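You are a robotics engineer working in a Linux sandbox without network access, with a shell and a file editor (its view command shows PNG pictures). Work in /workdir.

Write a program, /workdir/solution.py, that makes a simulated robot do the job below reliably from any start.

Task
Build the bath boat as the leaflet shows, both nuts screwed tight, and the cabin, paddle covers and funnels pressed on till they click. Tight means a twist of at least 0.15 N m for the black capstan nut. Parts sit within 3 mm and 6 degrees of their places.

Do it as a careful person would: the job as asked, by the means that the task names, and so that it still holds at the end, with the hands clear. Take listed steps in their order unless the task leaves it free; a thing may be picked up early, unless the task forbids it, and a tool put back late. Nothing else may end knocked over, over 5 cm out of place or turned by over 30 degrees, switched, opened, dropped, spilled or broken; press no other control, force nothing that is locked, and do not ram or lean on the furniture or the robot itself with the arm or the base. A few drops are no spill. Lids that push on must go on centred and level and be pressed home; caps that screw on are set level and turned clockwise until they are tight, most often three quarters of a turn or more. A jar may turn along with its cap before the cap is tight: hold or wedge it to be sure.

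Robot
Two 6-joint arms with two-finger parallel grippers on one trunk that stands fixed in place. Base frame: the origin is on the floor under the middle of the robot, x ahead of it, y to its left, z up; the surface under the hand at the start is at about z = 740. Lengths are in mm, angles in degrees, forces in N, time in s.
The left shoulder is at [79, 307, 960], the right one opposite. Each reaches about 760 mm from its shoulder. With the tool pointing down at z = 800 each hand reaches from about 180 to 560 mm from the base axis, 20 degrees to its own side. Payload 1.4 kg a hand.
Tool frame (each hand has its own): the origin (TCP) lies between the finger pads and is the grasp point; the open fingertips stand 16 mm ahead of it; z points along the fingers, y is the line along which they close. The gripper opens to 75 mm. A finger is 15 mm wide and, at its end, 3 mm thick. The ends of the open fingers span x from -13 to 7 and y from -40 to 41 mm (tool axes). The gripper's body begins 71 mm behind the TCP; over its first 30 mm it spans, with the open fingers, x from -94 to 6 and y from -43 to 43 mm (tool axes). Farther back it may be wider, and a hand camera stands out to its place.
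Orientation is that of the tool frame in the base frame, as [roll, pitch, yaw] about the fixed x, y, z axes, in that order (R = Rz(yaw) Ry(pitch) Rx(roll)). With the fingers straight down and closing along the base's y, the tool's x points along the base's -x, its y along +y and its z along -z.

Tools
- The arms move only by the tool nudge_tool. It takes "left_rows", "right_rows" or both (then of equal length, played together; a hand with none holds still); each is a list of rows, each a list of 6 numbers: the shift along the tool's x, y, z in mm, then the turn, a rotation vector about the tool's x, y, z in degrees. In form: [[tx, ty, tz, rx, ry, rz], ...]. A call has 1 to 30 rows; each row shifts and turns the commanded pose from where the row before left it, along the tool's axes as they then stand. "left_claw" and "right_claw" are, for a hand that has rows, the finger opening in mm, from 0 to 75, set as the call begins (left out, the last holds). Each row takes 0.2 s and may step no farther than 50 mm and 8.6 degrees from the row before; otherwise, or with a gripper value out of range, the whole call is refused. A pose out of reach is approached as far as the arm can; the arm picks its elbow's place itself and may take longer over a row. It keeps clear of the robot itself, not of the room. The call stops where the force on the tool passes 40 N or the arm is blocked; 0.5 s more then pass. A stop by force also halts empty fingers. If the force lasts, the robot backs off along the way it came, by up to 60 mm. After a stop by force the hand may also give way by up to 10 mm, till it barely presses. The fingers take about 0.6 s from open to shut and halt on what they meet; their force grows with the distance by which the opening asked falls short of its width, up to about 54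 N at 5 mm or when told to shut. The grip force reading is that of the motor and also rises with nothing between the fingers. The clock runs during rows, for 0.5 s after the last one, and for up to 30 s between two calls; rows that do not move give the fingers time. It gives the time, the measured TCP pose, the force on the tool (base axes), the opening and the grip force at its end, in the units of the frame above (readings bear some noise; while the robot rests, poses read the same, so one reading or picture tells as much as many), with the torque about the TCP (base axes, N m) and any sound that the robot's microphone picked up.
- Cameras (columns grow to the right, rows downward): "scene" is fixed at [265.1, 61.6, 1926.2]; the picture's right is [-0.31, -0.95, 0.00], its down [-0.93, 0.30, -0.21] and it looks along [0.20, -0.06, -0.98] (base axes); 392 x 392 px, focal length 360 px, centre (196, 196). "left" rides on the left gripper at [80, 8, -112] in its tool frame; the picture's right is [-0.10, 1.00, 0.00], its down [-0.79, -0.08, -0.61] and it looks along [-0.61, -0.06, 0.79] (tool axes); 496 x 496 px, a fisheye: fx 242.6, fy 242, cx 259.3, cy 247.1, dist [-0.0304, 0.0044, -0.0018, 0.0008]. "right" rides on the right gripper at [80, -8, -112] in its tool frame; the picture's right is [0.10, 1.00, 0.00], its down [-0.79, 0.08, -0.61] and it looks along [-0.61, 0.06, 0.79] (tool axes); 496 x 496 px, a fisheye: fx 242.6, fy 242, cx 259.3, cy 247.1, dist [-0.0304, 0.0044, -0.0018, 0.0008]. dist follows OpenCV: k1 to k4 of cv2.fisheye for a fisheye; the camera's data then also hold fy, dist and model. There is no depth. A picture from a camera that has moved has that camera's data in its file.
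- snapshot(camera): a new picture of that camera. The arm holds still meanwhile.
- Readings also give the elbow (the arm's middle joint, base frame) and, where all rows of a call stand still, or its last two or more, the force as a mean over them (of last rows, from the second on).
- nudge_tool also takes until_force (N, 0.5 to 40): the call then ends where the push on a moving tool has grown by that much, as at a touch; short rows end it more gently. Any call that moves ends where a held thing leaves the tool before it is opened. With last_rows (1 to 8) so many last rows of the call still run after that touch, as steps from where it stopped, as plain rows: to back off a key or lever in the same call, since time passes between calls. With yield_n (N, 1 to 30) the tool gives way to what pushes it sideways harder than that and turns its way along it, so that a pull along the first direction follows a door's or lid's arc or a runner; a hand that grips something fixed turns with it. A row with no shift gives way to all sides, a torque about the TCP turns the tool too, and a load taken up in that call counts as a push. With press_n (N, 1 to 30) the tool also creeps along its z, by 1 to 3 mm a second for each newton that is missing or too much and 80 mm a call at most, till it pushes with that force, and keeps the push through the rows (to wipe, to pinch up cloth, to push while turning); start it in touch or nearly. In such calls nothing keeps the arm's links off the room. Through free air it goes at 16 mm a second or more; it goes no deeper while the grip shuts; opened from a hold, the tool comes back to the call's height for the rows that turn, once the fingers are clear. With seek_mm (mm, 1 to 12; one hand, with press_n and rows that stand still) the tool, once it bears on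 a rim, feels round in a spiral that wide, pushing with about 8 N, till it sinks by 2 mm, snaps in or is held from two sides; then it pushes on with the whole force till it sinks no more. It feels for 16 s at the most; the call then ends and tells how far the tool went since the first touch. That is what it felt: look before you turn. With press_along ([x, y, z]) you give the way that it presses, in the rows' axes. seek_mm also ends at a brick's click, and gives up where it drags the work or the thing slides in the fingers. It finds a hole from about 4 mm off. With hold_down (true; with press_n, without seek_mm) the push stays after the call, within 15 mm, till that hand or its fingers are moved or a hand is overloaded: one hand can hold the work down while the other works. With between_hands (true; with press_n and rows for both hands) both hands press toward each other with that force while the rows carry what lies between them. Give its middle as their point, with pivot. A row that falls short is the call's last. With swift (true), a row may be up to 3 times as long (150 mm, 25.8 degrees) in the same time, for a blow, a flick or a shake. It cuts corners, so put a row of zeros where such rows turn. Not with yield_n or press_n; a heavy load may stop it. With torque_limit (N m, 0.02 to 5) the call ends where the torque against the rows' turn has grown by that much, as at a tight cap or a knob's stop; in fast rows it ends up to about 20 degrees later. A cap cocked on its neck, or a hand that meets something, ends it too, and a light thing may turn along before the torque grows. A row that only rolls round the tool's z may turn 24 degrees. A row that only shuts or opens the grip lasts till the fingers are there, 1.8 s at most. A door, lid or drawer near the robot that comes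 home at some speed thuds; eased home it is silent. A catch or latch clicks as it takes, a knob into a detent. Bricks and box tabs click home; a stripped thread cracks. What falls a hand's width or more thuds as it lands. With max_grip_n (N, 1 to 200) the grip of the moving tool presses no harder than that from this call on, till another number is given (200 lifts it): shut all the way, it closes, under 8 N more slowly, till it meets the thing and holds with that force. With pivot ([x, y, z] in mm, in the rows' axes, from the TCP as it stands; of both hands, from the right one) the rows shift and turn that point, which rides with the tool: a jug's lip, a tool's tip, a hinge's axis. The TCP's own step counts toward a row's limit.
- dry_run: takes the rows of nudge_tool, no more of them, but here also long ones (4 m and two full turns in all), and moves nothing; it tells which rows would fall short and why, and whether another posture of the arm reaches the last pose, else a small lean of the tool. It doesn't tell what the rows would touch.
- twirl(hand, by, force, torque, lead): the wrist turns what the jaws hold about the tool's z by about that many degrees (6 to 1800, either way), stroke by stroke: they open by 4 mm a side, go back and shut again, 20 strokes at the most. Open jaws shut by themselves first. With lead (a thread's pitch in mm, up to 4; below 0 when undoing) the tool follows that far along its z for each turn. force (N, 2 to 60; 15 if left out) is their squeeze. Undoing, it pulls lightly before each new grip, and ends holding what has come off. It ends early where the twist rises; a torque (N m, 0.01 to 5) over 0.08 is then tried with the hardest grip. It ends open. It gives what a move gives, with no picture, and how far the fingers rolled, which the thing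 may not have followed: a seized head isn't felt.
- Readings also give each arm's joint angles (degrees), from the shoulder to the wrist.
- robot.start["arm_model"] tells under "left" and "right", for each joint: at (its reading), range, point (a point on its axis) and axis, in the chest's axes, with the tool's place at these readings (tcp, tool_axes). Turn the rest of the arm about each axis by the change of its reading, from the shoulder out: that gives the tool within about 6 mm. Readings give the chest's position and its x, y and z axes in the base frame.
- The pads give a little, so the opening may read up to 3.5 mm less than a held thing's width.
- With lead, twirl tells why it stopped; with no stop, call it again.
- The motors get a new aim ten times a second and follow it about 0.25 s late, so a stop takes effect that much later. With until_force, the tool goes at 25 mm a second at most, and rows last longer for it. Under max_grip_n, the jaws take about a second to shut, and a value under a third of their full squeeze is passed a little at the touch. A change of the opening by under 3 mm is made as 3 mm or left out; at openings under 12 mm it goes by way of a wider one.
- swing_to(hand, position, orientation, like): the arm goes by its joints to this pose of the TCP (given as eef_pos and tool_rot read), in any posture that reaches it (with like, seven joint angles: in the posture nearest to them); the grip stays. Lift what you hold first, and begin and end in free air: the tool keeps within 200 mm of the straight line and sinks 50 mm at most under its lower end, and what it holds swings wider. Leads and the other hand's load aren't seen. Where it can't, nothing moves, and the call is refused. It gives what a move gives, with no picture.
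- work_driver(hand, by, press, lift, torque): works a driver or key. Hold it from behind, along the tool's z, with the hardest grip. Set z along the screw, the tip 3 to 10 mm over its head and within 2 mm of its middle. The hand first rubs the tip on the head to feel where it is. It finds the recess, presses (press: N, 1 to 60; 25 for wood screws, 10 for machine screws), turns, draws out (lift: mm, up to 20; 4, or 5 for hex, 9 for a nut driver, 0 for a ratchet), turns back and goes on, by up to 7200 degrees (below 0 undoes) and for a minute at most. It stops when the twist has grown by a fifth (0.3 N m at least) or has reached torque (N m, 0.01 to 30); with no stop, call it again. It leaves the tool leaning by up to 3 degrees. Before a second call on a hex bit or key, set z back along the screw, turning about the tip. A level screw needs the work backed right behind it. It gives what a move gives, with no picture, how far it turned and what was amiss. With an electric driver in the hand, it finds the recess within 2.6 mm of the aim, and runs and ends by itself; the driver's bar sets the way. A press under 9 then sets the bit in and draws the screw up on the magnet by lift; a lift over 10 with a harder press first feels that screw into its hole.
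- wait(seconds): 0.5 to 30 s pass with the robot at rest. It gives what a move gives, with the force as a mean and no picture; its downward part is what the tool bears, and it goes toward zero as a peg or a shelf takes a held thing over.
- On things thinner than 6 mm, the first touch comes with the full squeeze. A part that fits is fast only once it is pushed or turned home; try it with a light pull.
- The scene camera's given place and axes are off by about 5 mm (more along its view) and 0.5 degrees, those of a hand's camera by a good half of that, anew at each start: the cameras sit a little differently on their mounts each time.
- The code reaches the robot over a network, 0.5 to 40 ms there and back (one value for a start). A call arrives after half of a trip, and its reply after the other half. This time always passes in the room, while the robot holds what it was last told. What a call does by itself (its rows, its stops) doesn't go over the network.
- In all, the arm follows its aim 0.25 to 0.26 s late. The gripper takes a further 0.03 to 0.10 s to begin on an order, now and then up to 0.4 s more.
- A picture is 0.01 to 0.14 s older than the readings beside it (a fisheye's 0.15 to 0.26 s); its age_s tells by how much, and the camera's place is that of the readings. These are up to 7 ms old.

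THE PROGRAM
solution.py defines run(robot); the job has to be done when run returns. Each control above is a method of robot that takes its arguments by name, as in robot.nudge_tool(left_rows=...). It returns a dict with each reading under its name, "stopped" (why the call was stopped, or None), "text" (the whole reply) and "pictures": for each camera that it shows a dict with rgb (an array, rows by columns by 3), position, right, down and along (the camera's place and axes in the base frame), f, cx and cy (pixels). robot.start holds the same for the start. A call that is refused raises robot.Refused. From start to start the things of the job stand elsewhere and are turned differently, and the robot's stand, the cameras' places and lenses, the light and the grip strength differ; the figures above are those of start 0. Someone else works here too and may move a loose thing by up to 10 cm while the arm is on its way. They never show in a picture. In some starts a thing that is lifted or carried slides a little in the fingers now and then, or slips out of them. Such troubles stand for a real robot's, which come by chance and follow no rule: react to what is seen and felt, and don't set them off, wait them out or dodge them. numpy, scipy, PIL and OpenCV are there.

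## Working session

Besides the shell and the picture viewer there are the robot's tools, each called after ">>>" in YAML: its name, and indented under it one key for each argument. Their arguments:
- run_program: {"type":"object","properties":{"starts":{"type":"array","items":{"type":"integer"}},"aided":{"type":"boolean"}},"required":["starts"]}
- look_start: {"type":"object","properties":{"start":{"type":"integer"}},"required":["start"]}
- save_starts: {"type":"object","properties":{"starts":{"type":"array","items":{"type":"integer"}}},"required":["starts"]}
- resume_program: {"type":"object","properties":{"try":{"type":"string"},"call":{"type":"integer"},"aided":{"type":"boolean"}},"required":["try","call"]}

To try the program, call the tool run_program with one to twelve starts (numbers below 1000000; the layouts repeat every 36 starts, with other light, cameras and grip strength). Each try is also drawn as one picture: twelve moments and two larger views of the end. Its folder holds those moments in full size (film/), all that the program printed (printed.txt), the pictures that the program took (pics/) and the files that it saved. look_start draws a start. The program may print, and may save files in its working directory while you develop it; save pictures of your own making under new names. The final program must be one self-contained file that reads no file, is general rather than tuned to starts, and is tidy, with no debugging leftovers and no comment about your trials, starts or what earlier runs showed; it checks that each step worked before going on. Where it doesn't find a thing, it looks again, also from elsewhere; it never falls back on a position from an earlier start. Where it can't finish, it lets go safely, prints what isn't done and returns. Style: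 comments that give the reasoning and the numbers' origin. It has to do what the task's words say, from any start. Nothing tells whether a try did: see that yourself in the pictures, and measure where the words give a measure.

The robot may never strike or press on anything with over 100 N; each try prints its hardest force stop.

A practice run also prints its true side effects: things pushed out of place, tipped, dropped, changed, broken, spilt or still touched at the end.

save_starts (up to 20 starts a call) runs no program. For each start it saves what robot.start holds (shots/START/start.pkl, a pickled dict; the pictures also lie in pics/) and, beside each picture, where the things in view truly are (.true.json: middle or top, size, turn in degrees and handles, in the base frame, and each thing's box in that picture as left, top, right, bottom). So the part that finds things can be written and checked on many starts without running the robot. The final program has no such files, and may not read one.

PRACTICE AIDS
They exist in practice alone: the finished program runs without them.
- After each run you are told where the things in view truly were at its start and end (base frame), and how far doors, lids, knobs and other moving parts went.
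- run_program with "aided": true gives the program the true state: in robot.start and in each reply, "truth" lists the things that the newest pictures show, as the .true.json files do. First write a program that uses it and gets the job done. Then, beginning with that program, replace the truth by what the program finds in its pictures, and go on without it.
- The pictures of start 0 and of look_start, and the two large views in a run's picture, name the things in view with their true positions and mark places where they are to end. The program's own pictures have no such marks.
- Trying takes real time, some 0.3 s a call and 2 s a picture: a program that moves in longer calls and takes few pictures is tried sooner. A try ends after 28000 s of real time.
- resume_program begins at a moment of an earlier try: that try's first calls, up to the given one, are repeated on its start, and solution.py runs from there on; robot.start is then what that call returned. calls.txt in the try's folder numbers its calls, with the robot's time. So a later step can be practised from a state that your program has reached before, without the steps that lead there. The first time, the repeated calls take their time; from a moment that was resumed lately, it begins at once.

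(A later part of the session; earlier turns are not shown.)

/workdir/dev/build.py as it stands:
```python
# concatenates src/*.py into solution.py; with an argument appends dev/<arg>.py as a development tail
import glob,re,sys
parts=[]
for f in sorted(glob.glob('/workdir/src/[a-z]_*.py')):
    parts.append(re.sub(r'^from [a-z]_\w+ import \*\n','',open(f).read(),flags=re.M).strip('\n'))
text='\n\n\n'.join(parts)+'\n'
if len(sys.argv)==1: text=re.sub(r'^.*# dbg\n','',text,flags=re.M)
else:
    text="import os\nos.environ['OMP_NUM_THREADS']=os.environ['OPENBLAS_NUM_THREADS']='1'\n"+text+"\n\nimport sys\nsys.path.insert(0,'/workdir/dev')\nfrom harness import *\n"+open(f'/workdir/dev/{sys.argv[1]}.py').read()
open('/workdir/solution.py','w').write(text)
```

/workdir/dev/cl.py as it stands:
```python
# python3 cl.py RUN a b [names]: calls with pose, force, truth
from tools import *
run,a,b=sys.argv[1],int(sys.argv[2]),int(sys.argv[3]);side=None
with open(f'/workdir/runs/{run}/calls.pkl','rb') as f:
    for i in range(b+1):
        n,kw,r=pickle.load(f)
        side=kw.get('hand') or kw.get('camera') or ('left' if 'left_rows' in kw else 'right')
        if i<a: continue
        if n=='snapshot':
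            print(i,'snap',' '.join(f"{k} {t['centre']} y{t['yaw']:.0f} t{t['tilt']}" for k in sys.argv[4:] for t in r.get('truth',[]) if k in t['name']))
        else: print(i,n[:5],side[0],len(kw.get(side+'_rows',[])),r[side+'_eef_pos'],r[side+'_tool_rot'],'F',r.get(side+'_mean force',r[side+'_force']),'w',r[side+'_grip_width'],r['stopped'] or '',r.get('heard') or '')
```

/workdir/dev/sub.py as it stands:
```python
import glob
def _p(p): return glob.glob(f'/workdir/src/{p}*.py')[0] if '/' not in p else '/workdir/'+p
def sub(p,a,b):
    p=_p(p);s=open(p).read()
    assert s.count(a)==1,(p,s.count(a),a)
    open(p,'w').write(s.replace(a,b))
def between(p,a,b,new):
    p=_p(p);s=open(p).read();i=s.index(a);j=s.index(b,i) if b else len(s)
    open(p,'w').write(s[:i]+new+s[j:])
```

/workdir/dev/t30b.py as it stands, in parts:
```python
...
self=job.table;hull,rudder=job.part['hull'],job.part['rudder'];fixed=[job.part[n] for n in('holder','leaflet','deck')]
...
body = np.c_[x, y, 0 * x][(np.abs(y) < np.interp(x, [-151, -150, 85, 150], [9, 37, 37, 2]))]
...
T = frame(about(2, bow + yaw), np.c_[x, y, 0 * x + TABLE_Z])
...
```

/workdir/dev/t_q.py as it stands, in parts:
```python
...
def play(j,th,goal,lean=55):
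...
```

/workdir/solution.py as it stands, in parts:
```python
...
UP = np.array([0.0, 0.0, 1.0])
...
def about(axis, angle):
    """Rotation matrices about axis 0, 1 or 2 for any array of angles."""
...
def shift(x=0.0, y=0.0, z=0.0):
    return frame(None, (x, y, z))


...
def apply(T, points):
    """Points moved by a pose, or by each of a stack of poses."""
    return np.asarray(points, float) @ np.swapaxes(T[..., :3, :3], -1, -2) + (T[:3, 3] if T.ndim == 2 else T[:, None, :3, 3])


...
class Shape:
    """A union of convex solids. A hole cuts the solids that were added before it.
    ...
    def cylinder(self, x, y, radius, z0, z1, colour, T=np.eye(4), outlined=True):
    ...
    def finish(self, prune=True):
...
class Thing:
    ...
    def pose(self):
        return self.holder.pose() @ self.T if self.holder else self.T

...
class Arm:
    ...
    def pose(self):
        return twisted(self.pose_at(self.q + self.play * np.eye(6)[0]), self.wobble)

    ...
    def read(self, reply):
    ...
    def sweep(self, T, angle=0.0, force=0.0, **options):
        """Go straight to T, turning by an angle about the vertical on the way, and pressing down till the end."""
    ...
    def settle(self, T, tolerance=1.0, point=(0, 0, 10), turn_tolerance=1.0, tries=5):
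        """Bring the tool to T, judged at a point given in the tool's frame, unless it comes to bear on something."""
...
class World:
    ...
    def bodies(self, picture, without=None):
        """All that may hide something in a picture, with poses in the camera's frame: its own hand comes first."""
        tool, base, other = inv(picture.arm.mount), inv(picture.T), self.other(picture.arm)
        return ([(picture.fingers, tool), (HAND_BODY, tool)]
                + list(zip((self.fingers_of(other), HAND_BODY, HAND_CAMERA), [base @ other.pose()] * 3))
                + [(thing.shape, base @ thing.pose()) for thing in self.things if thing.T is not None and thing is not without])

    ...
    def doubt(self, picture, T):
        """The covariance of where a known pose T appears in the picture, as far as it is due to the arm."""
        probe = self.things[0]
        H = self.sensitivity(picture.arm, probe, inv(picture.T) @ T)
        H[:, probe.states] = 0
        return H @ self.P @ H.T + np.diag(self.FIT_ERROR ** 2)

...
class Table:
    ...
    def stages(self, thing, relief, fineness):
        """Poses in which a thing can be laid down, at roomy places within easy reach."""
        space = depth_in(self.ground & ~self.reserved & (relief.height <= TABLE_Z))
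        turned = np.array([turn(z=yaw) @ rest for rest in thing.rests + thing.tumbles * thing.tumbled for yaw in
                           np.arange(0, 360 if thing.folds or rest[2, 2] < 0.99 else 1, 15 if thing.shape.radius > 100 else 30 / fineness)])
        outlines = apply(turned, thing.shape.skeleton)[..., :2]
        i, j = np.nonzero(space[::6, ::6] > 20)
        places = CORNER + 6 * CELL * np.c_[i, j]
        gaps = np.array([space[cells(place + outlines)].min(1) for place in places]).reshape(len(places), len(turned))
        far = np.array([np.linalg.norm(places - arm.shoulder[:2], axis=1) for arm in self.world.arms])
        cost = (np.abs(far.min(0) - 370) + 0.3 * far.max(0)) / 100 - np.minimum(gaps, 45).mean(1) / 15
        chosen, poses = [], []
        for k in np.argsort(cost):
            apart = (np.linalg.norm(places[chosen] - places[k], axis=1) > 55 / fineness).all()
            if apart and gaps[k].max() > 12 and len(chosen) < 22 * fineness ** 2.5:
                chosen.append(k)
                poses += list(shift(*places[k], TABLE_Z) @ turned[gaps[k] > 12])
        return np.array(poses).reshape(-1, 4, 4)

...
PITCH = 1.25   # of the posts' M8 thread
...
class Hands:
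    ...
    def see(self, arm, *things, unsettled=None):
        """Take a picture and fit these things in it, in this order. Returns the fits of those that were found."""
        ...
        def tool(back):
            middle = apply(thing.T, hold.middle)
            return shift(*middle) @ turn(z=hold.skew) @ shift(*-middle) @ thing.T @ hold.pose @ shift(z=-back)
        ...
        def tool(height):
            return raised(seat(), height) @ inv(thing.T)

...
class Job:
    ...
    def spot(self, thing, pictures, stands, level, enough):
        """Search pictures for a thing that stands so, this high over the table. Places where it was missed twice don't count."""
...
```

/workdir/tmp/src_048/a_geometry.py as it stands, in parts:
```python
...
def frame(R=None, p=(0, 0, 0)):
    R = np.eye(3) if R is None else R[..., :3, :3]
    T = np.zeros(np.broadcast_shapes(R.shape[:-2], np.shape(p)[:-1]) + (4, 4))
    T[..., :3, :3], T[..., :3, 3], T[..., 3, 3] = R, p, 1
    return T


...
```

```bash
cd /workdir; grep -n "def load_job" -A16 dev/spy.py | cut -c1-220; echo 7 > dev/last; python3 dev/build.py tail_steps
```

```text
39:def load_job(rec):
40-    """Find the saved state whose clock and pose match the resumed start."""
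41-    import glob
42-    for f in sorted(glob.glob('/workdir/runs/*/state*.pkl'),reverse=True):
43-        try: st=pickle.load(open(f,'rb'))
44-        except Exception as e: print('bad state',f,e);continue
45-        if abs(st['t']-rec.start['t'])<1.5 and all(np.linalg.norm(np.subtract(st['arms'][0]['reply'][k],rec.start[k]))<3 or np.linalg.norm(np.subtract(st['arms'][1]['reply'][k],rec.start[k]))<3 for k in('left_eef_pos'
46-    else: raise RuntimeError('no state')
47-    start=dict(rec.start);first=pickle.load(open('/workdir/shots/0/start.pkl','rb'))
48-    rec.start={**first,**{k:v for k,v in start.items() if k!='pictures'}}
49-    job=Job(rec);job.world.P=st['P'];job.world.table=st['table']
50-    for a,v in zip(job.world.arms,st['arms']): vars(a).update(v)
51-    for t in job.things:
52-        if t.name not in st['things']: continue
53-        t.T=st['things'][t.name]
54-        if 'more' in st: t.stands,t.lost=st['more'][t.name]
55-    job.table=Table.__new__(Table);vars(job.table).update(st['tab']);job.table.world=job.world
```

>>> resume_program:
  try: "048_start32"
  call: 393
  aided: true

```text
start 32: the program ran to its end; ended at 1151 s after 165 calls; force stops 0; side effects: none; picture: runs/049_start32/film.png
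truly, at the start (base frame, mm): blue boat hull middle [517.0, 132.0, 770.0], turned -75.0 degrees; steel ballast bar middle [413.0, -215.0, 750.0], turned -6.0 degrees; orange paddle wheels middle [527.0, -179.0, 774.0], turned -78.0 degrees; yellow rudder middle [347.0, -120.0, 745.0], turned 151.0 degrees; brown boat deck middle [618.0, 179.0, 751.0], turned -79.0 degrees; teal cabin roof middle [406.0, 569.0, 748.0], turned 113.0 degrees; cream wheelhouse middle [404.0, -57.0, 754.0], turned -61.0 degrees; white mast middle [569.0, -256.0, 787.0], turned -78.0 degrees; life ring middle [277.0, 262.0, 745.0], turned -60.0 degrees; black capstan nut middle [495.0, 374.0, 749.0], turned -131.0 degrees; black capstan nut middle [334.0, 354.0, 749.0], turned 33.0 degrees; red paddle cover middle [426.0, 376.0, 749.0], turned -79.0 degrees; green paddle cover middle [332.0, 169.0, 749.0], turned 89.0 degrees; white boat cabin middle [776.0, -187.0, 760.0], turned 97.0 degrees; yellow boat funnel middle [412.0, 29.0, 751.0], turned -86.0 degrees; yellow boat funnel middle [686.0, -32.0, 751.0], turned 175.0 degrees
truly, at the end (base frame, mm): blue boat hull middle [421.0, 9.0, 770.0], turned -82.0 degrees; orange paddle wheels middle [421.0, 1.0, 771.0], turned -82.0 degrees; yellow rudder middle [400.0, 155.0, 769.0], turned 98.0 degrees; brown boat deck middle [423.0, -7.0, 791.0], turned -82.0 degrees; teal cabin roof middle [406.0, 569.0, 748.0], turned 113.0 degrees; cream wheelhouse middle [459.0, -256.0, 754.0], turned -90.0 degrees; white mast middle [569.0, -256.0, 787.0], turned -78.0 degrees; life ring middle [277.0, 262.0, 745.0], turned -60.0 degrees; black capstan nut middle [411.0, 77.0, 795.0], turned 87.0 degrees; black capstan nut middle [433.0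, -81.0, 795.0], turned 164.0 degrees; red paddle cover middle [426.0, 376.0, 749.0], turned -79.0 degrees; green paddle cover middle [332.0, 169.0, 749.0], turned 89.0 degrees; white boat cabin middle [776.0, -187.0, 760.0], turned 97.0 degrees; yellow boat funnel middle [391.0, 284.0, 751.0], turned -153.0 degrees; yellow boat funnel middle [686.0, -32.0, 751.0], turned 175.0 degrees; wooden parts holder middle [535.0, -218.0, 758.0], turned -78.0 degrees
7:558
failed []
```

```bash
cd /workdir; dev/lg 049_32 7 "vantage|see " | cut -c1-150; head -c 300 solution.py
```

```text
== 7 second nut call 393
 pick second nut left at [330 354] lean 10 w 26 skew 0 cost 0.7 call 393
 held: span 26.2 pinch [-0.2 -0.2 6.5] planned [0 0 8] turned [0 -1 -0]
 insert second nut lean 11 call 402
 aside [-0 0 0] [1 1 1 -1 1 -1]
 hover [0 0] [0.1 0.5 2.8] [-0.5 0.6 0] [1.1 -0.5 0.4]
 down [-0.1 0.8 -5.2] [0.1 -0.4 0.8]
 home [0.1 0.8 6.7] [0.5 0.2 1.4]
 there [0 -0.2 6.3] [-3.8 2.3 0] [0.5 0.2 1.4]
 misfit 2 [0.1 -0 6.1 -2.3 -0.8 0]
 screw right 130 180 3.1858942552964424 6.078512585247836
 stroke 180 [0.2 0.1 1.2] [0.0, 0.06, 0.01] 25.0 [3.9 1.5 0.5] [-0.8 0.7 -0.6]
 stroke 180 [1.9 1.7 2.1] [-0.25, 0.17, 0.0] 25.0 [1.9 -0.1 -0.1] [-6.5 0.9 -0.6]
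 stroke 181 [2.1 1.1 0.1] [-0.23, 0.15, 0.03] 25.0 [1.9 1.3 -0.1] [-8.9 2.3 -0.6]
 stroke 180 [2.9 0.4 0.3] [-0.08, 0.09, 0.06] 25.0 [1.6 2.1 0.9] [-12.1 1.2 -0.6]
 stroke 180 [0.1 1.5 0.2] [-0.2, 0.04, 0.03] 25.0 [3.6 4 -0.2] [-15.7 -0.1 -0.6]
 stroke 180 [2.2 0.5 -0.2] [-0.14, 0.09, 0.0] 25.0 [1.3 5.6 -0.2] [-16 -3.9 -0.6]
 stroke 180 [1.3 0.4 0.4] [0.11, -0.01, 0.02] 25.0 [-0.5 2.8 0.2] [-16 -7 -0.6]
 stroke 180 [2.2 1.3 -1] [0.06, -0.02, 0.02] 25.0 [-0.1 3.5 0.8] [-16 -8.2 -0.6]
 stroke 180 [2.2 2 0.6] [0.1, -0.06, 0.01] 25.0 [1.1 2.6 1.7] [-16 -9.4 -0.6]
 stroke 180 [1.2 1.9 0] [-0.19, 0.0, 0.0] 25.0 [1.6 0 1.1] [-16 -11.2 -0.6]
Setback: the second nut has wandered out of reach.
 drag hull [449 16 770] -72 right touch [91 21 47] lean 7 way [-68 -25 -0] call 500
 find deck call 508
 sightings deck [(0.74, 420, -10, 790)]
 found at [420 -9 791] up [-0 -0 1] call 514
 misfit 2 [-1.5 -0.6 1.3 -1.2 0.9 0]
 screw right 130 180 3.1816088973321563 3.75
 tighten 3.0 -0.02 -0.02 [-2.1 -1.7 15.1]
 tighten 6.0 0.02 0.02 [-0.6 -1.2 17.2]
 tighten 9.0 -0.01 -0.01 [-1.8 -2.2 16.1]
 #138 {'stopped': 'stopped in row 5 (right hand): the torque grew by the amount asked; the commanded pose is n
 tighten 3.0 0.04 0.04 [-1.2 -2.1 16.1]
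 tighten 6.0 -0.02 -0.02 [-1.1 -1.6 16.1]
 tighten 9.0 -0.01 -0.01 [-2 -1.9 16.4]
 stroke 37 [-0.8 0 3.1] [0.08, -0.09, 0.04] 25.6 [-0.9 0.4 -2.2] [-1.1 0.3 -0.6]
 stroke 179 [2.2 1.1 2.1] [-0.1, -0.07, 0.03] 25.0 [-3.1 3.7 -0.7] [-3.6 -0.5 -0.6]
 #154 {'stopped': 'stopped in row 20 (right hand): the torque grew by the amount asked; the commanded pose is 
 tighten 3.0 0.1 0.1 [-1.1 -1.2 17.4]
 tighten 6.0 0.2 0.2 [1.2 -0.8 19.4]
 tighten 7.5 0.22 0.22 [0.4 -1 18.6]
 tighten 9.0 0.24 0.24 [1.3 -0.6 20.1]
 tighten 10.5 0.29 0.29 [2.5 0.6 19.6]
 stroke 147 [-1.3 1.2 3.2] [-0.01, -0.22, 0.09] 24.6 [-3.8 2.8 -0.7] [-4.9 -1.6 -0.6]
 misfit 1 [-0.7 -0.3 -1.8 -0.7 2.9 0]
 TRUE second nut [-0.2 -0.6 0] yaw -114.0 tilt 0 hull [421.0, 9.0, 770.0] -82.0
 cpu 11 rss ['185', '154']
import os
os.environ['OMP_NUM_THREADS']=os.environ['OPENBLAS_NUM_THREADS']='1'
from contextlib import suppress
from itertools import product
from types import SimpleNamespace

import cv2
import numpy as np
from scipy.linalg import eigh
from scipy.spatial import cKDTree
from scipy.spatial.transform i
```

```bash
cd /workdir/dev; python3 - <<'E'
from sub import sub, between
sub('i_hands','''            arm.settle(tool(start), 1.5, tries=3)
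''','''            # No stroke is quite centred, so each walks the boat off a little; the next one brings it back.
            # Beyond 7 mm the fingers help: they shut off centre, while the boat isn't yet pressed down.
            back = (seat - tool(0))[:3, 3] * [1, 1, 0]
            way = np.clip(back, -7, 7) - PITCH * stroke / 360 * UP
            arm.settle(tool(start) @ shift(y=np.clip((back - way) @ tool(start)[:3, 1], -5, 5) * (count > 0)), 1.5, tries=3)
''')
sub('i_hands','''            # No stroke is quite centred, so each walks the boat off a little; the next one pulls it back.
            # The wrist gives by 6 mm for each newton, so that pull stays under 3 N.
            way = np.clip((seat - tool(0))[:3, 3], -16, 16) * [1, 1, 0] - PITCH * stroke / 360 * UP
''','')
E
cd ..; python3 dev/build.py tail_steps; grep -n "for count in range(3600" -A22 solution.py
```

```text
2241:        for count in range(3600 // stroke):
2242-            if arm.margin(arm.joints_for(tool(start - np.arange(0, stroke + 1, 15), 10))).min() < 0:
2243-                raise OutOfReach(f'the {nut.name} has wandered out of reach')
2244-            # No stroke is quite centred, so each walks the boat off a little; the next one brings it back.
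2245-            # Beyond 7 mm the fingers help: they shut off centre, while the boat isn't yet pressed down.
2246-            back = (seat - tool(0))[:3, 3] * [1, 1, 0]
2247-            way = np.clip(back, -7, 7) - PITCH * stroke / 360 * UP
2248-            arm.settle(tool(start) @ shift(y=np.clip((back - way) @ tool(start)[:3, 1], -5, 5) * (count > 0)), 1.5, tries=3)
2249-            if arm.force[2] > 8:
2250-                raise Setback(f'a finger has come down on top of the {nut.name}')
2251-            arm.follow([arm.command] * 2 + [arm.q + arm.spring(arm.q, 13)], claw=0, max_grip_n=SQUEEZE)
2252-            if abs(arm.opening - 26) > 4:
2253-                raise Setback(f'the fingers missed the {nut.name}')
2254-            tight = count == 0 and gap <= slot.rest / 2 and self.tighten(arm)   # after a setback it may be down already
2255-            try:
2256-                if not tight:
2257-                    arm.sweep(frame(tool(start - stroke), arm.pose()[:3, 3] + way), -stroke, 13, torque_limit=0.1)
2258-            except Setback:
2259-                tight = self.tighten(arm)
2260-            turned = wrap(start - heading(-arm.pose()[:, 0]) - 100) + 100
2261-            print('   stroke', round(turned), arm.force, arm.torque, arm.opening, arm.pose()[:3, 3] - tool(0)[:3, 3], way)   # dbg
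2262-            gap = 0 if tight else max(gap - PITCH * turned / 360, 0)
2263-            world.tie(nut, base, raised(base.T @ slot.T, gap), [0.2] * 6)
```

>>> resume_program:
  try: "048_start32"
  call: 393
  aided: true

```text
start 32: the program ran to its end; ended at 1163 s after 174 calls; force stops 0; side effects: none; picture: runs/050_start32/film.png
truly, at the start (base frame, mm): blue boat hull middle [517.0, 132.0, 770.0], turned -75.0 degrees; steel ballast bar middle [413.0, -215.0, 750.0], turned -6.0 degrees; orange paddle wheels middle [527.0, -179.0, 774.0], turned -78.0 degrees; yellow rudder middle [347.0, -120.0, 745.0], turned 151.0 degrees; brown boat deck middle [618.0, 179.0, 751.0], turned -79.0 degrees; teal cabin roof middle [406.0, 569.0, 748.0], turned 113.0 degrees; cream wheelhouse middle [404.0, -57.0, 754.0], turned -61.0 degrees; white mast middle [569.0, -256.0, 787.0], turned -78.0 degrees; life ring middle [277.0, 262.0, 745.0], turned -60.0 degrees; black capstan nut middle [495.0, 374.0, 749.0], turned -131.0 degrees; black capstan nut middle [334.0, 354.0, 749.0], turned 33.0 degrees; red paddle cover middle [426.0, 376.0, 749.0], turned -79.0 degrees; green paddle cover middle [332.0, 169.0, 749.0], turned 89.0 degrees; white boat cabin middle [776.0, -187.0, 760.0], turned 97.0 degrees; yellow boat funnel middle [412.0, 29.0, 751.0], turned -86.0 degrees; yellow boat funnel middle [686.0, -32.0, 751.0], turned 175.0 degrees
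truly, at the end (base frame, mm): blue boat hull middle [423.0, 9.0, 770.0], turned -87.0 degrees; orange paddle wheels middle [422.0, 2.0, 771.0], turned -87.0 degrees; yellow rudder middle [414.0, 157.0, 769.0], turned 93.0 degrees; brown boat deck middle [424.0, -7.0, 791.0], turned -87.0 degrees; teal cabin roof middle [406.0, 569.0, 748.0], turned 113.0 degrees; cream wheelhouse middle [459.0, -256.0, 754.0], turned -90.0 degrees; white mast middle [569.0, -256.0, 787.0], turned -78.0 degrees; life ring middle [277.0, 262.0, 745.0], turned -60.0 degrees; black capstan nut middle [419.0, 78.0, 795.0], turned 82.0 degrees; black capstan nut middle [428.0, -82.0, 795.0], turned 158.0 degrees; red paddle cover middle [426.0, 376.0, 749.0], turned -79.0 degrees; green paddle cover middle [332.0, 169.0, 749.0], turned 89.0 degrees; white boat cabin middle [776.0, -187.0, 760.0], turned 97.0 degrees; yellow boat funnel middle [391.0, 284.0, 751.0], turned -153.0 degrees; yellow boat funnel middle [686.0, -32.0, 751.0], turned 175.0 degrees; wooden parts holder middle [535.0, -218.0, 758.0], turned -78.0 degrees
7:567
failed []
```

```bash
cd /workdir; dev/lg 050_32 7 "vantage|see |tighten|hover|down|home" | cut -c1-150; cd dev; python3 cl.py 050_start32 60 85 deck | cut -c1-130
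```

```text
== 7 second nut call 393
 pick second nut left at [330 354] lean 10 w 26 skew 0 cost 0.7 call 393
 held: span 26.2 pinch [-0.6 -0.2 7.6] planned [0 0 8] turned [-0.1 0.8 -0]
 insert second nut lean 9 call 403
 aside [-0 0 0] [1 1 1 -1 1 -1]
 there [-0.2 0.2 5.7] [-3.3 1.8 0.1] [-0.1 0.3 -0.6]
 misfit 2 [0.1 0.2 5.9 -2.8 0.3 0]
 screw right 130 180 3.1779045650959348 5.943302367917454
 stroke 180 [1.1 1.6 0.2] [0.15, 0.04, 0.04] 25.0 [-0.4 1.7 -1] [-0.7 0.6 -0.6]
 stroke 180 [0.7 0.4 1.7] [-0.02, 0.21, 0.03] 25.0 [3.3 3.7 -0.4] [-2.7 0.1 -0.6]
 stroke 180 [1.7 1.7 1.7] [-0.31, 0.11, -0.02] 25.0 [1.6 2.5 -0.4] [-7 -2.6 -0.6]
 stroke 180 [0.1 1.3 1.4] [-0.06, 0.04, 0.01] 25.0 [-2.4 -0.2 -0.1] [-7 -3.9 -0.6]
 stroke 180 [1.7 1.7 0.7] [-0.19, 0.1, 0.02] 25.0 [0.1 2.1 -0.2] [-7 -2.9 -0.6]
 stroke 180 [2 1.8 -0.3] [-0.15, -0.05, 0.01] 25.0 [1.7 2.5 0.6] [-7 -4.2 -0.6]
 stroke 179 [2.5 1.2 0.8] [-0.18, 0.01, 0.03] 25.0 [0.7 2.2 0.1] [-7 -6.4 -0.6]
 stroke 180 [1.3 1 0] [-0.05, 0.06, 0.03] 25.0 [0.8 1.8 1.1] [-7 -7 -0.6]
 stroke 179 [2.4 2.6 0.1] [-0.17, 0.11, 0.05] 25.0 [1.3 2.3 0.1] [-7 -7 -0.6]
 stroke 180 [2.2 1.6 0.3] [-0.17, 0.13, 0.02] 25.0 [2.6 2.5 1] [-7 -7 -0.6]
 stroke 179 [0.9 1.5 0.6] [0.15, -0.06, 0.02] 25.0 [2.8 3.1 -0.2] [-7 -7 -0.6]
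 stroke 179 [2.8 1.7 -0.7] [-0.04, 0.13, 0.11] 25.0 [3.2 2.5 -0.2] [-7 -7 -0.6]
Setback: the arm fell short.
 misfit 2 [-0.2 -0 -0.8 0.3 1.6 0]
Setback: no hand stands upright over the second nut.
 drag hull [448 24 770] -73 right touch [91 21 47] lean 7 way [-63 -34 -0] call 527
 find deck call 534
 sightings deck [(0.71, 420, -7, 790)]
 found at [421 -7 791] up [-0 -0 1] call 540
 misfit 2 [-0.3 -0.4 -1.5 -2.3 0.4 0.1]
 screw right 130 180 3.1554422740287573 3.75
 #165 {'stopped': 'stopped in row 3 (right hand): the torque grew by the amount asked; the commanded pose is n
 stroke 17 [-2.2 0.3 2.3] [0.09, -0.13, 0.04] 24.6 [-0.6 4.2 -0.4] [-1.2 0.6 -0.6]
 misfit 1 [-0.3 -0.1 -0.6 -3.5 0 0]
 TRUE second nut [0.1 0.3 0] yaw -115.0 tilt 0 hull [423.0, 9.0, 770.0] -87.0
 cpu 11 rss ['184', '155']
60 snap deck [424.0, -4.0, 791.0] y-81 t0
61 nudge r 3 [437.6, -76.4, 814.2] [-179.9, -1.2, -51.4] F [2.44, 1.5, -0.47] w 40.0  
62 nudge r 3 [439.5, -79.9, 814.3] [-179.7, -1.2, -51.9] F [0.97, 1.1, 0.08] w 40.0  
63 nudge r 3 [436.7, -78.3, 814.4] [180.0, -1.2, -51.4] F [1.6, 1.05, -0.3] w 40.0  
64 nudge r 5 [435.6, -79.7, 812.7] [178.9, -0.8, -51.6] F [-3.16, -2.93, 9.99] w 25.0  
65 nudge r 27 [436.8, -78.6, 810.7] [-180.0, 1.2, 128.5] F [0.1, 1.3, 1.4] w 25.0  
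66 nudge r 29 [441.0, -76.2, 815.1] [-179.9, -0.5, -52.1] F [2.41, 1.54, -0.66] w 40.0  
67 snap deck [424.0, -5.0, 791.0] y-81 t0
68 nudge r 3 [437.4, -76.8, 814.3] [-179.7, -1.0, -51.7] F [2.59, 1.36, -0.3] w 40.0  
69 nudge r 3 [440.3, -82.0, 814.2] [-179.7, -1.3, -52.1] F [0.93, 1.05, -0.19] w 40.0  
70 nudge r 3 [438.7, -79.1, 814.4] [-179.7, -1.3, -51.7] F [0.25, -0.22, -0.31] w 40.0  
71 nudge r 5 [437.3, -79.3, 812.0] [179.5, -0.8, -51.7] F [-3.19, -2.34, 9.39] w 25.0  
72 nudge r 27 [439.4, -77.5, 810.3] [-180.0, 1.2, 128.4] F [1.7, 1.7, 0.7] w 25.0  
73 nudge r 29 [445.0, -74.8, 815.1] [179.9, -0.6, -52.4] F [1.39, 1.23, -0.41] w 40.0  
74 snap deck [426.0, -4.0, 791.0] y-80 t0
75 nudge r 3 [439.4, -75.7, 813.3] [-179.9, -1.1, -51.2] F [2.66, 1.78, -0.5] w 40.0  
76 nudge r 3 [442.0, -79.9, 813.5] [-179.9, -1.4, -51.7] F [0.71, 0.58, -0.31] w 40.0  
77 nudge r 3 [440.9, -75.4, 813.9] [-179.5, -0.9, -51.2] F [1.21, 1.02, 0.08] w 40.0  
78 nudge r 5 [440.8, -77.0, 811.7] [179.3, -0.5, -51.5] F [-3.66, -2.67, 9.35] w 25.0  
79 nudge r 27 [443.4, -75.7, 810.2] [-179.8, 1.7, 128.6] F [2.0, 1.8, -0.3] w 25.0  
80 nudge r 29 [448.9, -73.1, 813.2] [179.8, -0.7, -52.3] F [2.36, 1.49, -0.64] w 40.0  
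81 snap deck [429.0, -2.0, 791.0] y-79 t0
82 nudge r 3 [445.1, -72.4, 813.0] [-179.7, -1.2, -51.5] F [2.22, 1.45, -0.8] w 40.0  
83 nudge r 3 [447.3, -77.0, 812.4] [-179.7, -1.5, -52.0] F [1.74, 1.55, -0.63] w 40.0  
84 nudge r 3 [445.0, -74.5, 813.1] [-179.4, -1.4, -51.6] F [0.53, 0.17, -0.54] w 40.0  
85 nudge r 5 [445.0, -75.6, 810.8] [179.3, -0.9, -51.8] F [-3.0, -2.25, 8.12] w 25.0  
```

```bash
cd /workdir/dev; python3 - <<'E'
from sub import sub, between
sub('i_hands','''            # Beyond 7 mm the fingers help: they shut off centre, while the boat isn't yet pressed down.
            back = (seat - tool(0))[:3, 3] * [1, 1, 0]
            way = np.clip(back, -7, 7) - PITCH * stroke / 360 * UP
            arm.settle(tool(start) @ shift(y=np.clip((back - way) @ tool(start)[:3, 1], -5, 5) * (count > 0)), 1.5, tries=3)
''','''            # Beyond 7 mm the open fingers keep to that side too, by up to 5 of the 7 mm that they have to spare.
            back, closing = (seat - tool(0))[:3, 3] * [1, 1, 0], tool(start)[:3, 1]
            way = np.clip(back, -7, 7) - PITCH * stroke / 360 * UP
            aside = shift(*closing * np.clip((back - way) @ closing, -5, 5) * (count > 0))
            arm.settle(aside @ tool(start), 1.5, tries=3)
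''')
sub('i_hands','''arm.sweep(frame(tool(start), np.r_[arm.pose()[:2, 3], tool(0, 3)[2, 3]]), turned, claw=40)''','''arm.sweep(aside @ frame(tool(start), np.r_[arm.pose()[:2, 3], tool(0, 3)[2, 3]]), turned, claw=40)''')
E
cd ..; python3 dev/build.py; awk 'length>130 {print FILENAME": "FNR": "$0}' src/*.py | grep -v "# dbg"; grep -n -i "trial\|tries\b.*#\|earlier\|debug\|todo\|layout" solution.py | head -20; head -5 src/a_geometry.py; grep -n '^"""' src/*.py
```

```text
src/b_parts.py: 80:     return Shape().cylinder(0, 0, 10.5, 0, 32.3, YELLOW).cylinder(0, 0, 10.5, 32.3, 42, BLACK).cylinder(0, 0, 4.3, 0, 42, None).finish()
src/c_vision.py: 98:         return self.centre + self.focal * X[..., :2] * (theta * (1 + t2 * (k[0] + t2 * (k[1] + t2 * (k[2] + t2 * k[3])))) / r)[..., None]
src/f_search.py: 52:     columns, rows = (np.arange(a - (3 + slide) * step, b + (3 + slide) * step, step) for a, b in zip(pixels.min(0), pixels.max(0)))
src/f_search.py: 137:     return search_pose(picture, thing.shape, inv(picture.T) @ T, G @ G.T + world.doubt(picture, T), world.bodies(picture, thing)[:2])
src/h_plan.py: 102:                            np.arange(0, 360 if thing.folds or rest[2, 2] < 0.99 else 1, 15 if thing.shape.radius > 100 else 30 / fineness)])
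src/h_plan.py: 151:         outline = spot + np.vstack((apply(thing.T, thing.shape.skeleton) - spot) @ about(2, [-15, 0, 15]))   # it may turn on the way
src/h_plan.py: 174:         grip = SimpleNamespace(poses=(shift(*middle) @ turn(z=-90) @ turn(y=130) @ shift(z=-13.5))[None], widths=np.array([width]))
src/h_plan.py: 212:         return T[best] if best else None, [thing for thing, blocks in zip(others, blocking[:, best]) if blocks and thing not in fixed]
src/i_hands.py: 279:         costs = np.array([np.max([np.roll(costs, k, axis=1) for k in range(9 * ribs + 5)], axis=0) + 12 / ribs for ribs in (1, 2, 3, 4)])
src/j_job.py: 168:                 self.spot(thing, pictures, stands, level, 0.12 if laden else np.interp(len(pictures), [2, len(views)], [0.55, 0.25]))
1182:        """Go through earlier pictures again, as if the arms stood where they took them."""
from contextlib import suppress
from itertools import product
from types import SimpleNamespace

import cv2
```

```bash
cd /workdir; cp solution.py tmp/before_wrap.py; cd dev; python3 - <<'E'
from sub import sub
sub('b_parts','''    return Shape().cylinder(0, 0, 10.5, 0, 32.3, YELLOW).cylinder(0, 0, 10.5, 32.3, 42, BLACK).cylinder(0, 0, 4.3, 0, 42, None).finish()''',
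'''    return (Shape().cylinder(0, 0, 10.5, 0, 32.3, YELLOW).cylinder(0, 0, 10.5, 32.3, 42, BLACK)
            .cylinder(0, 0, 4.3, 0, 42, None).finish())''')
sub('c_vision','''        return self.centre + self.focal * X[..., :2] * (theta * (1 + t2 * (k[0] + t2 * (k[1] + t2 * (k[2] + t2 * k[3])))) / r)[..., None]''',
'''        return self.centre + (self.focal * X[..., :2]
                              * (theta * (1 + t2 * (k[0] + t2 * (k[1] + t2 * (k[2] + t2 * k[3])))) / r)[..., None])''')
sub('f_search',''' * step, step) for a, b in zip(pixels.min(0), pixels.max(0)))''',''' * step, step)
                     for a, b in zip(pixels.min(0), pixels.max(0)))''')
sub('f_search','''G @ G.T + world.doubt(picture, T), world.bodies(picture, thing)[:2])''','''G @ G.T + world.doubt(picture, T),
                       world.bodies(picture, thing)[:2])''')
sub('h_plan','''thing.tumbles * thing.tumbled for yaw in
                           np.arange(0, 360 if thing.folds or rest[2, 2] < 0.99 else 1, 15 if''','''thing.tumbles * thing.tumbled
                           for yaw in np.arange(0, 360 if thing.folds or rest[2, 2] < 0.99 else 1,
                                                15 if''')
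sub('h_plan','''        outline = spot + np.vstack((apply(thing.T, thing.shape.skeleton) - spot) @ about(2, [-15, 0, 15]))   # it may turn on the way''',
'''        # It may turn on the way.
        outline = spot + np.vstack((apply(thing.T, thing.shape.skeleton) - spot) @ about(2, [-15, 0, 15]))''')
sub('h_plan','''shift(z=-13.5))[None], widths''','''shift(z=-13.5))[None],
                               widths''')
sub('h_plan','''        return T[best] if best else None, [thing for thing, blocks in zip(others, blocking[:, best]) if blocks and thing not in fixed]''',
'''        return (T[best] if best else None,
                [thing for thing, blocks in zip(others, blocking[:, best]) if blocks and thing not in fixed])''')
sub('i_hands','''axis=0) + 12 / ribs for ribs in (1, 2, 3, 4)])''','''axis=0) + 12 / ribs
                          for ribs in (1, 2, 3, 4)])''')
sub('j_job','''self.spot(thing, pictures, stands, level, 0.12 if''','''self.spot(thing, pictures, stands, level,
                          0.12 if''')
sub('a_geometry','''from contextlib import suppress
''','''"""Builds the bath boat in the leaflet's order.

The arms read several mm and degrees off, while the parts fit with under 1 mm of play. So everything is aimed
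by the hands' cameras: models of the parts are fitted to their outlines, and one Kalman filter keeps the parts'
poses together with the errors of the arms and cameras. Each step is checked by sight, click or twist.
A step that goes wrong raises Setback; the hands then get clear, look again and go on from what they see.
"""
from contextlib import suppress
''')
E
cd ..; python3 dev/build.py; python3 - <<'E'
import ast
a,b=[ast.parse(open(f).read()) for f in('tmp/before_wrap.py','solution.py')];del b.body[0]
print(ast.dump(a)==ast.dump(b))
import solution
E
grep -c dbg solution.py; cp solution.py tmp/solution_051.py; rm -rf tmp/src_051; cp -r src tmp/src_051
```

```text
True
0
```

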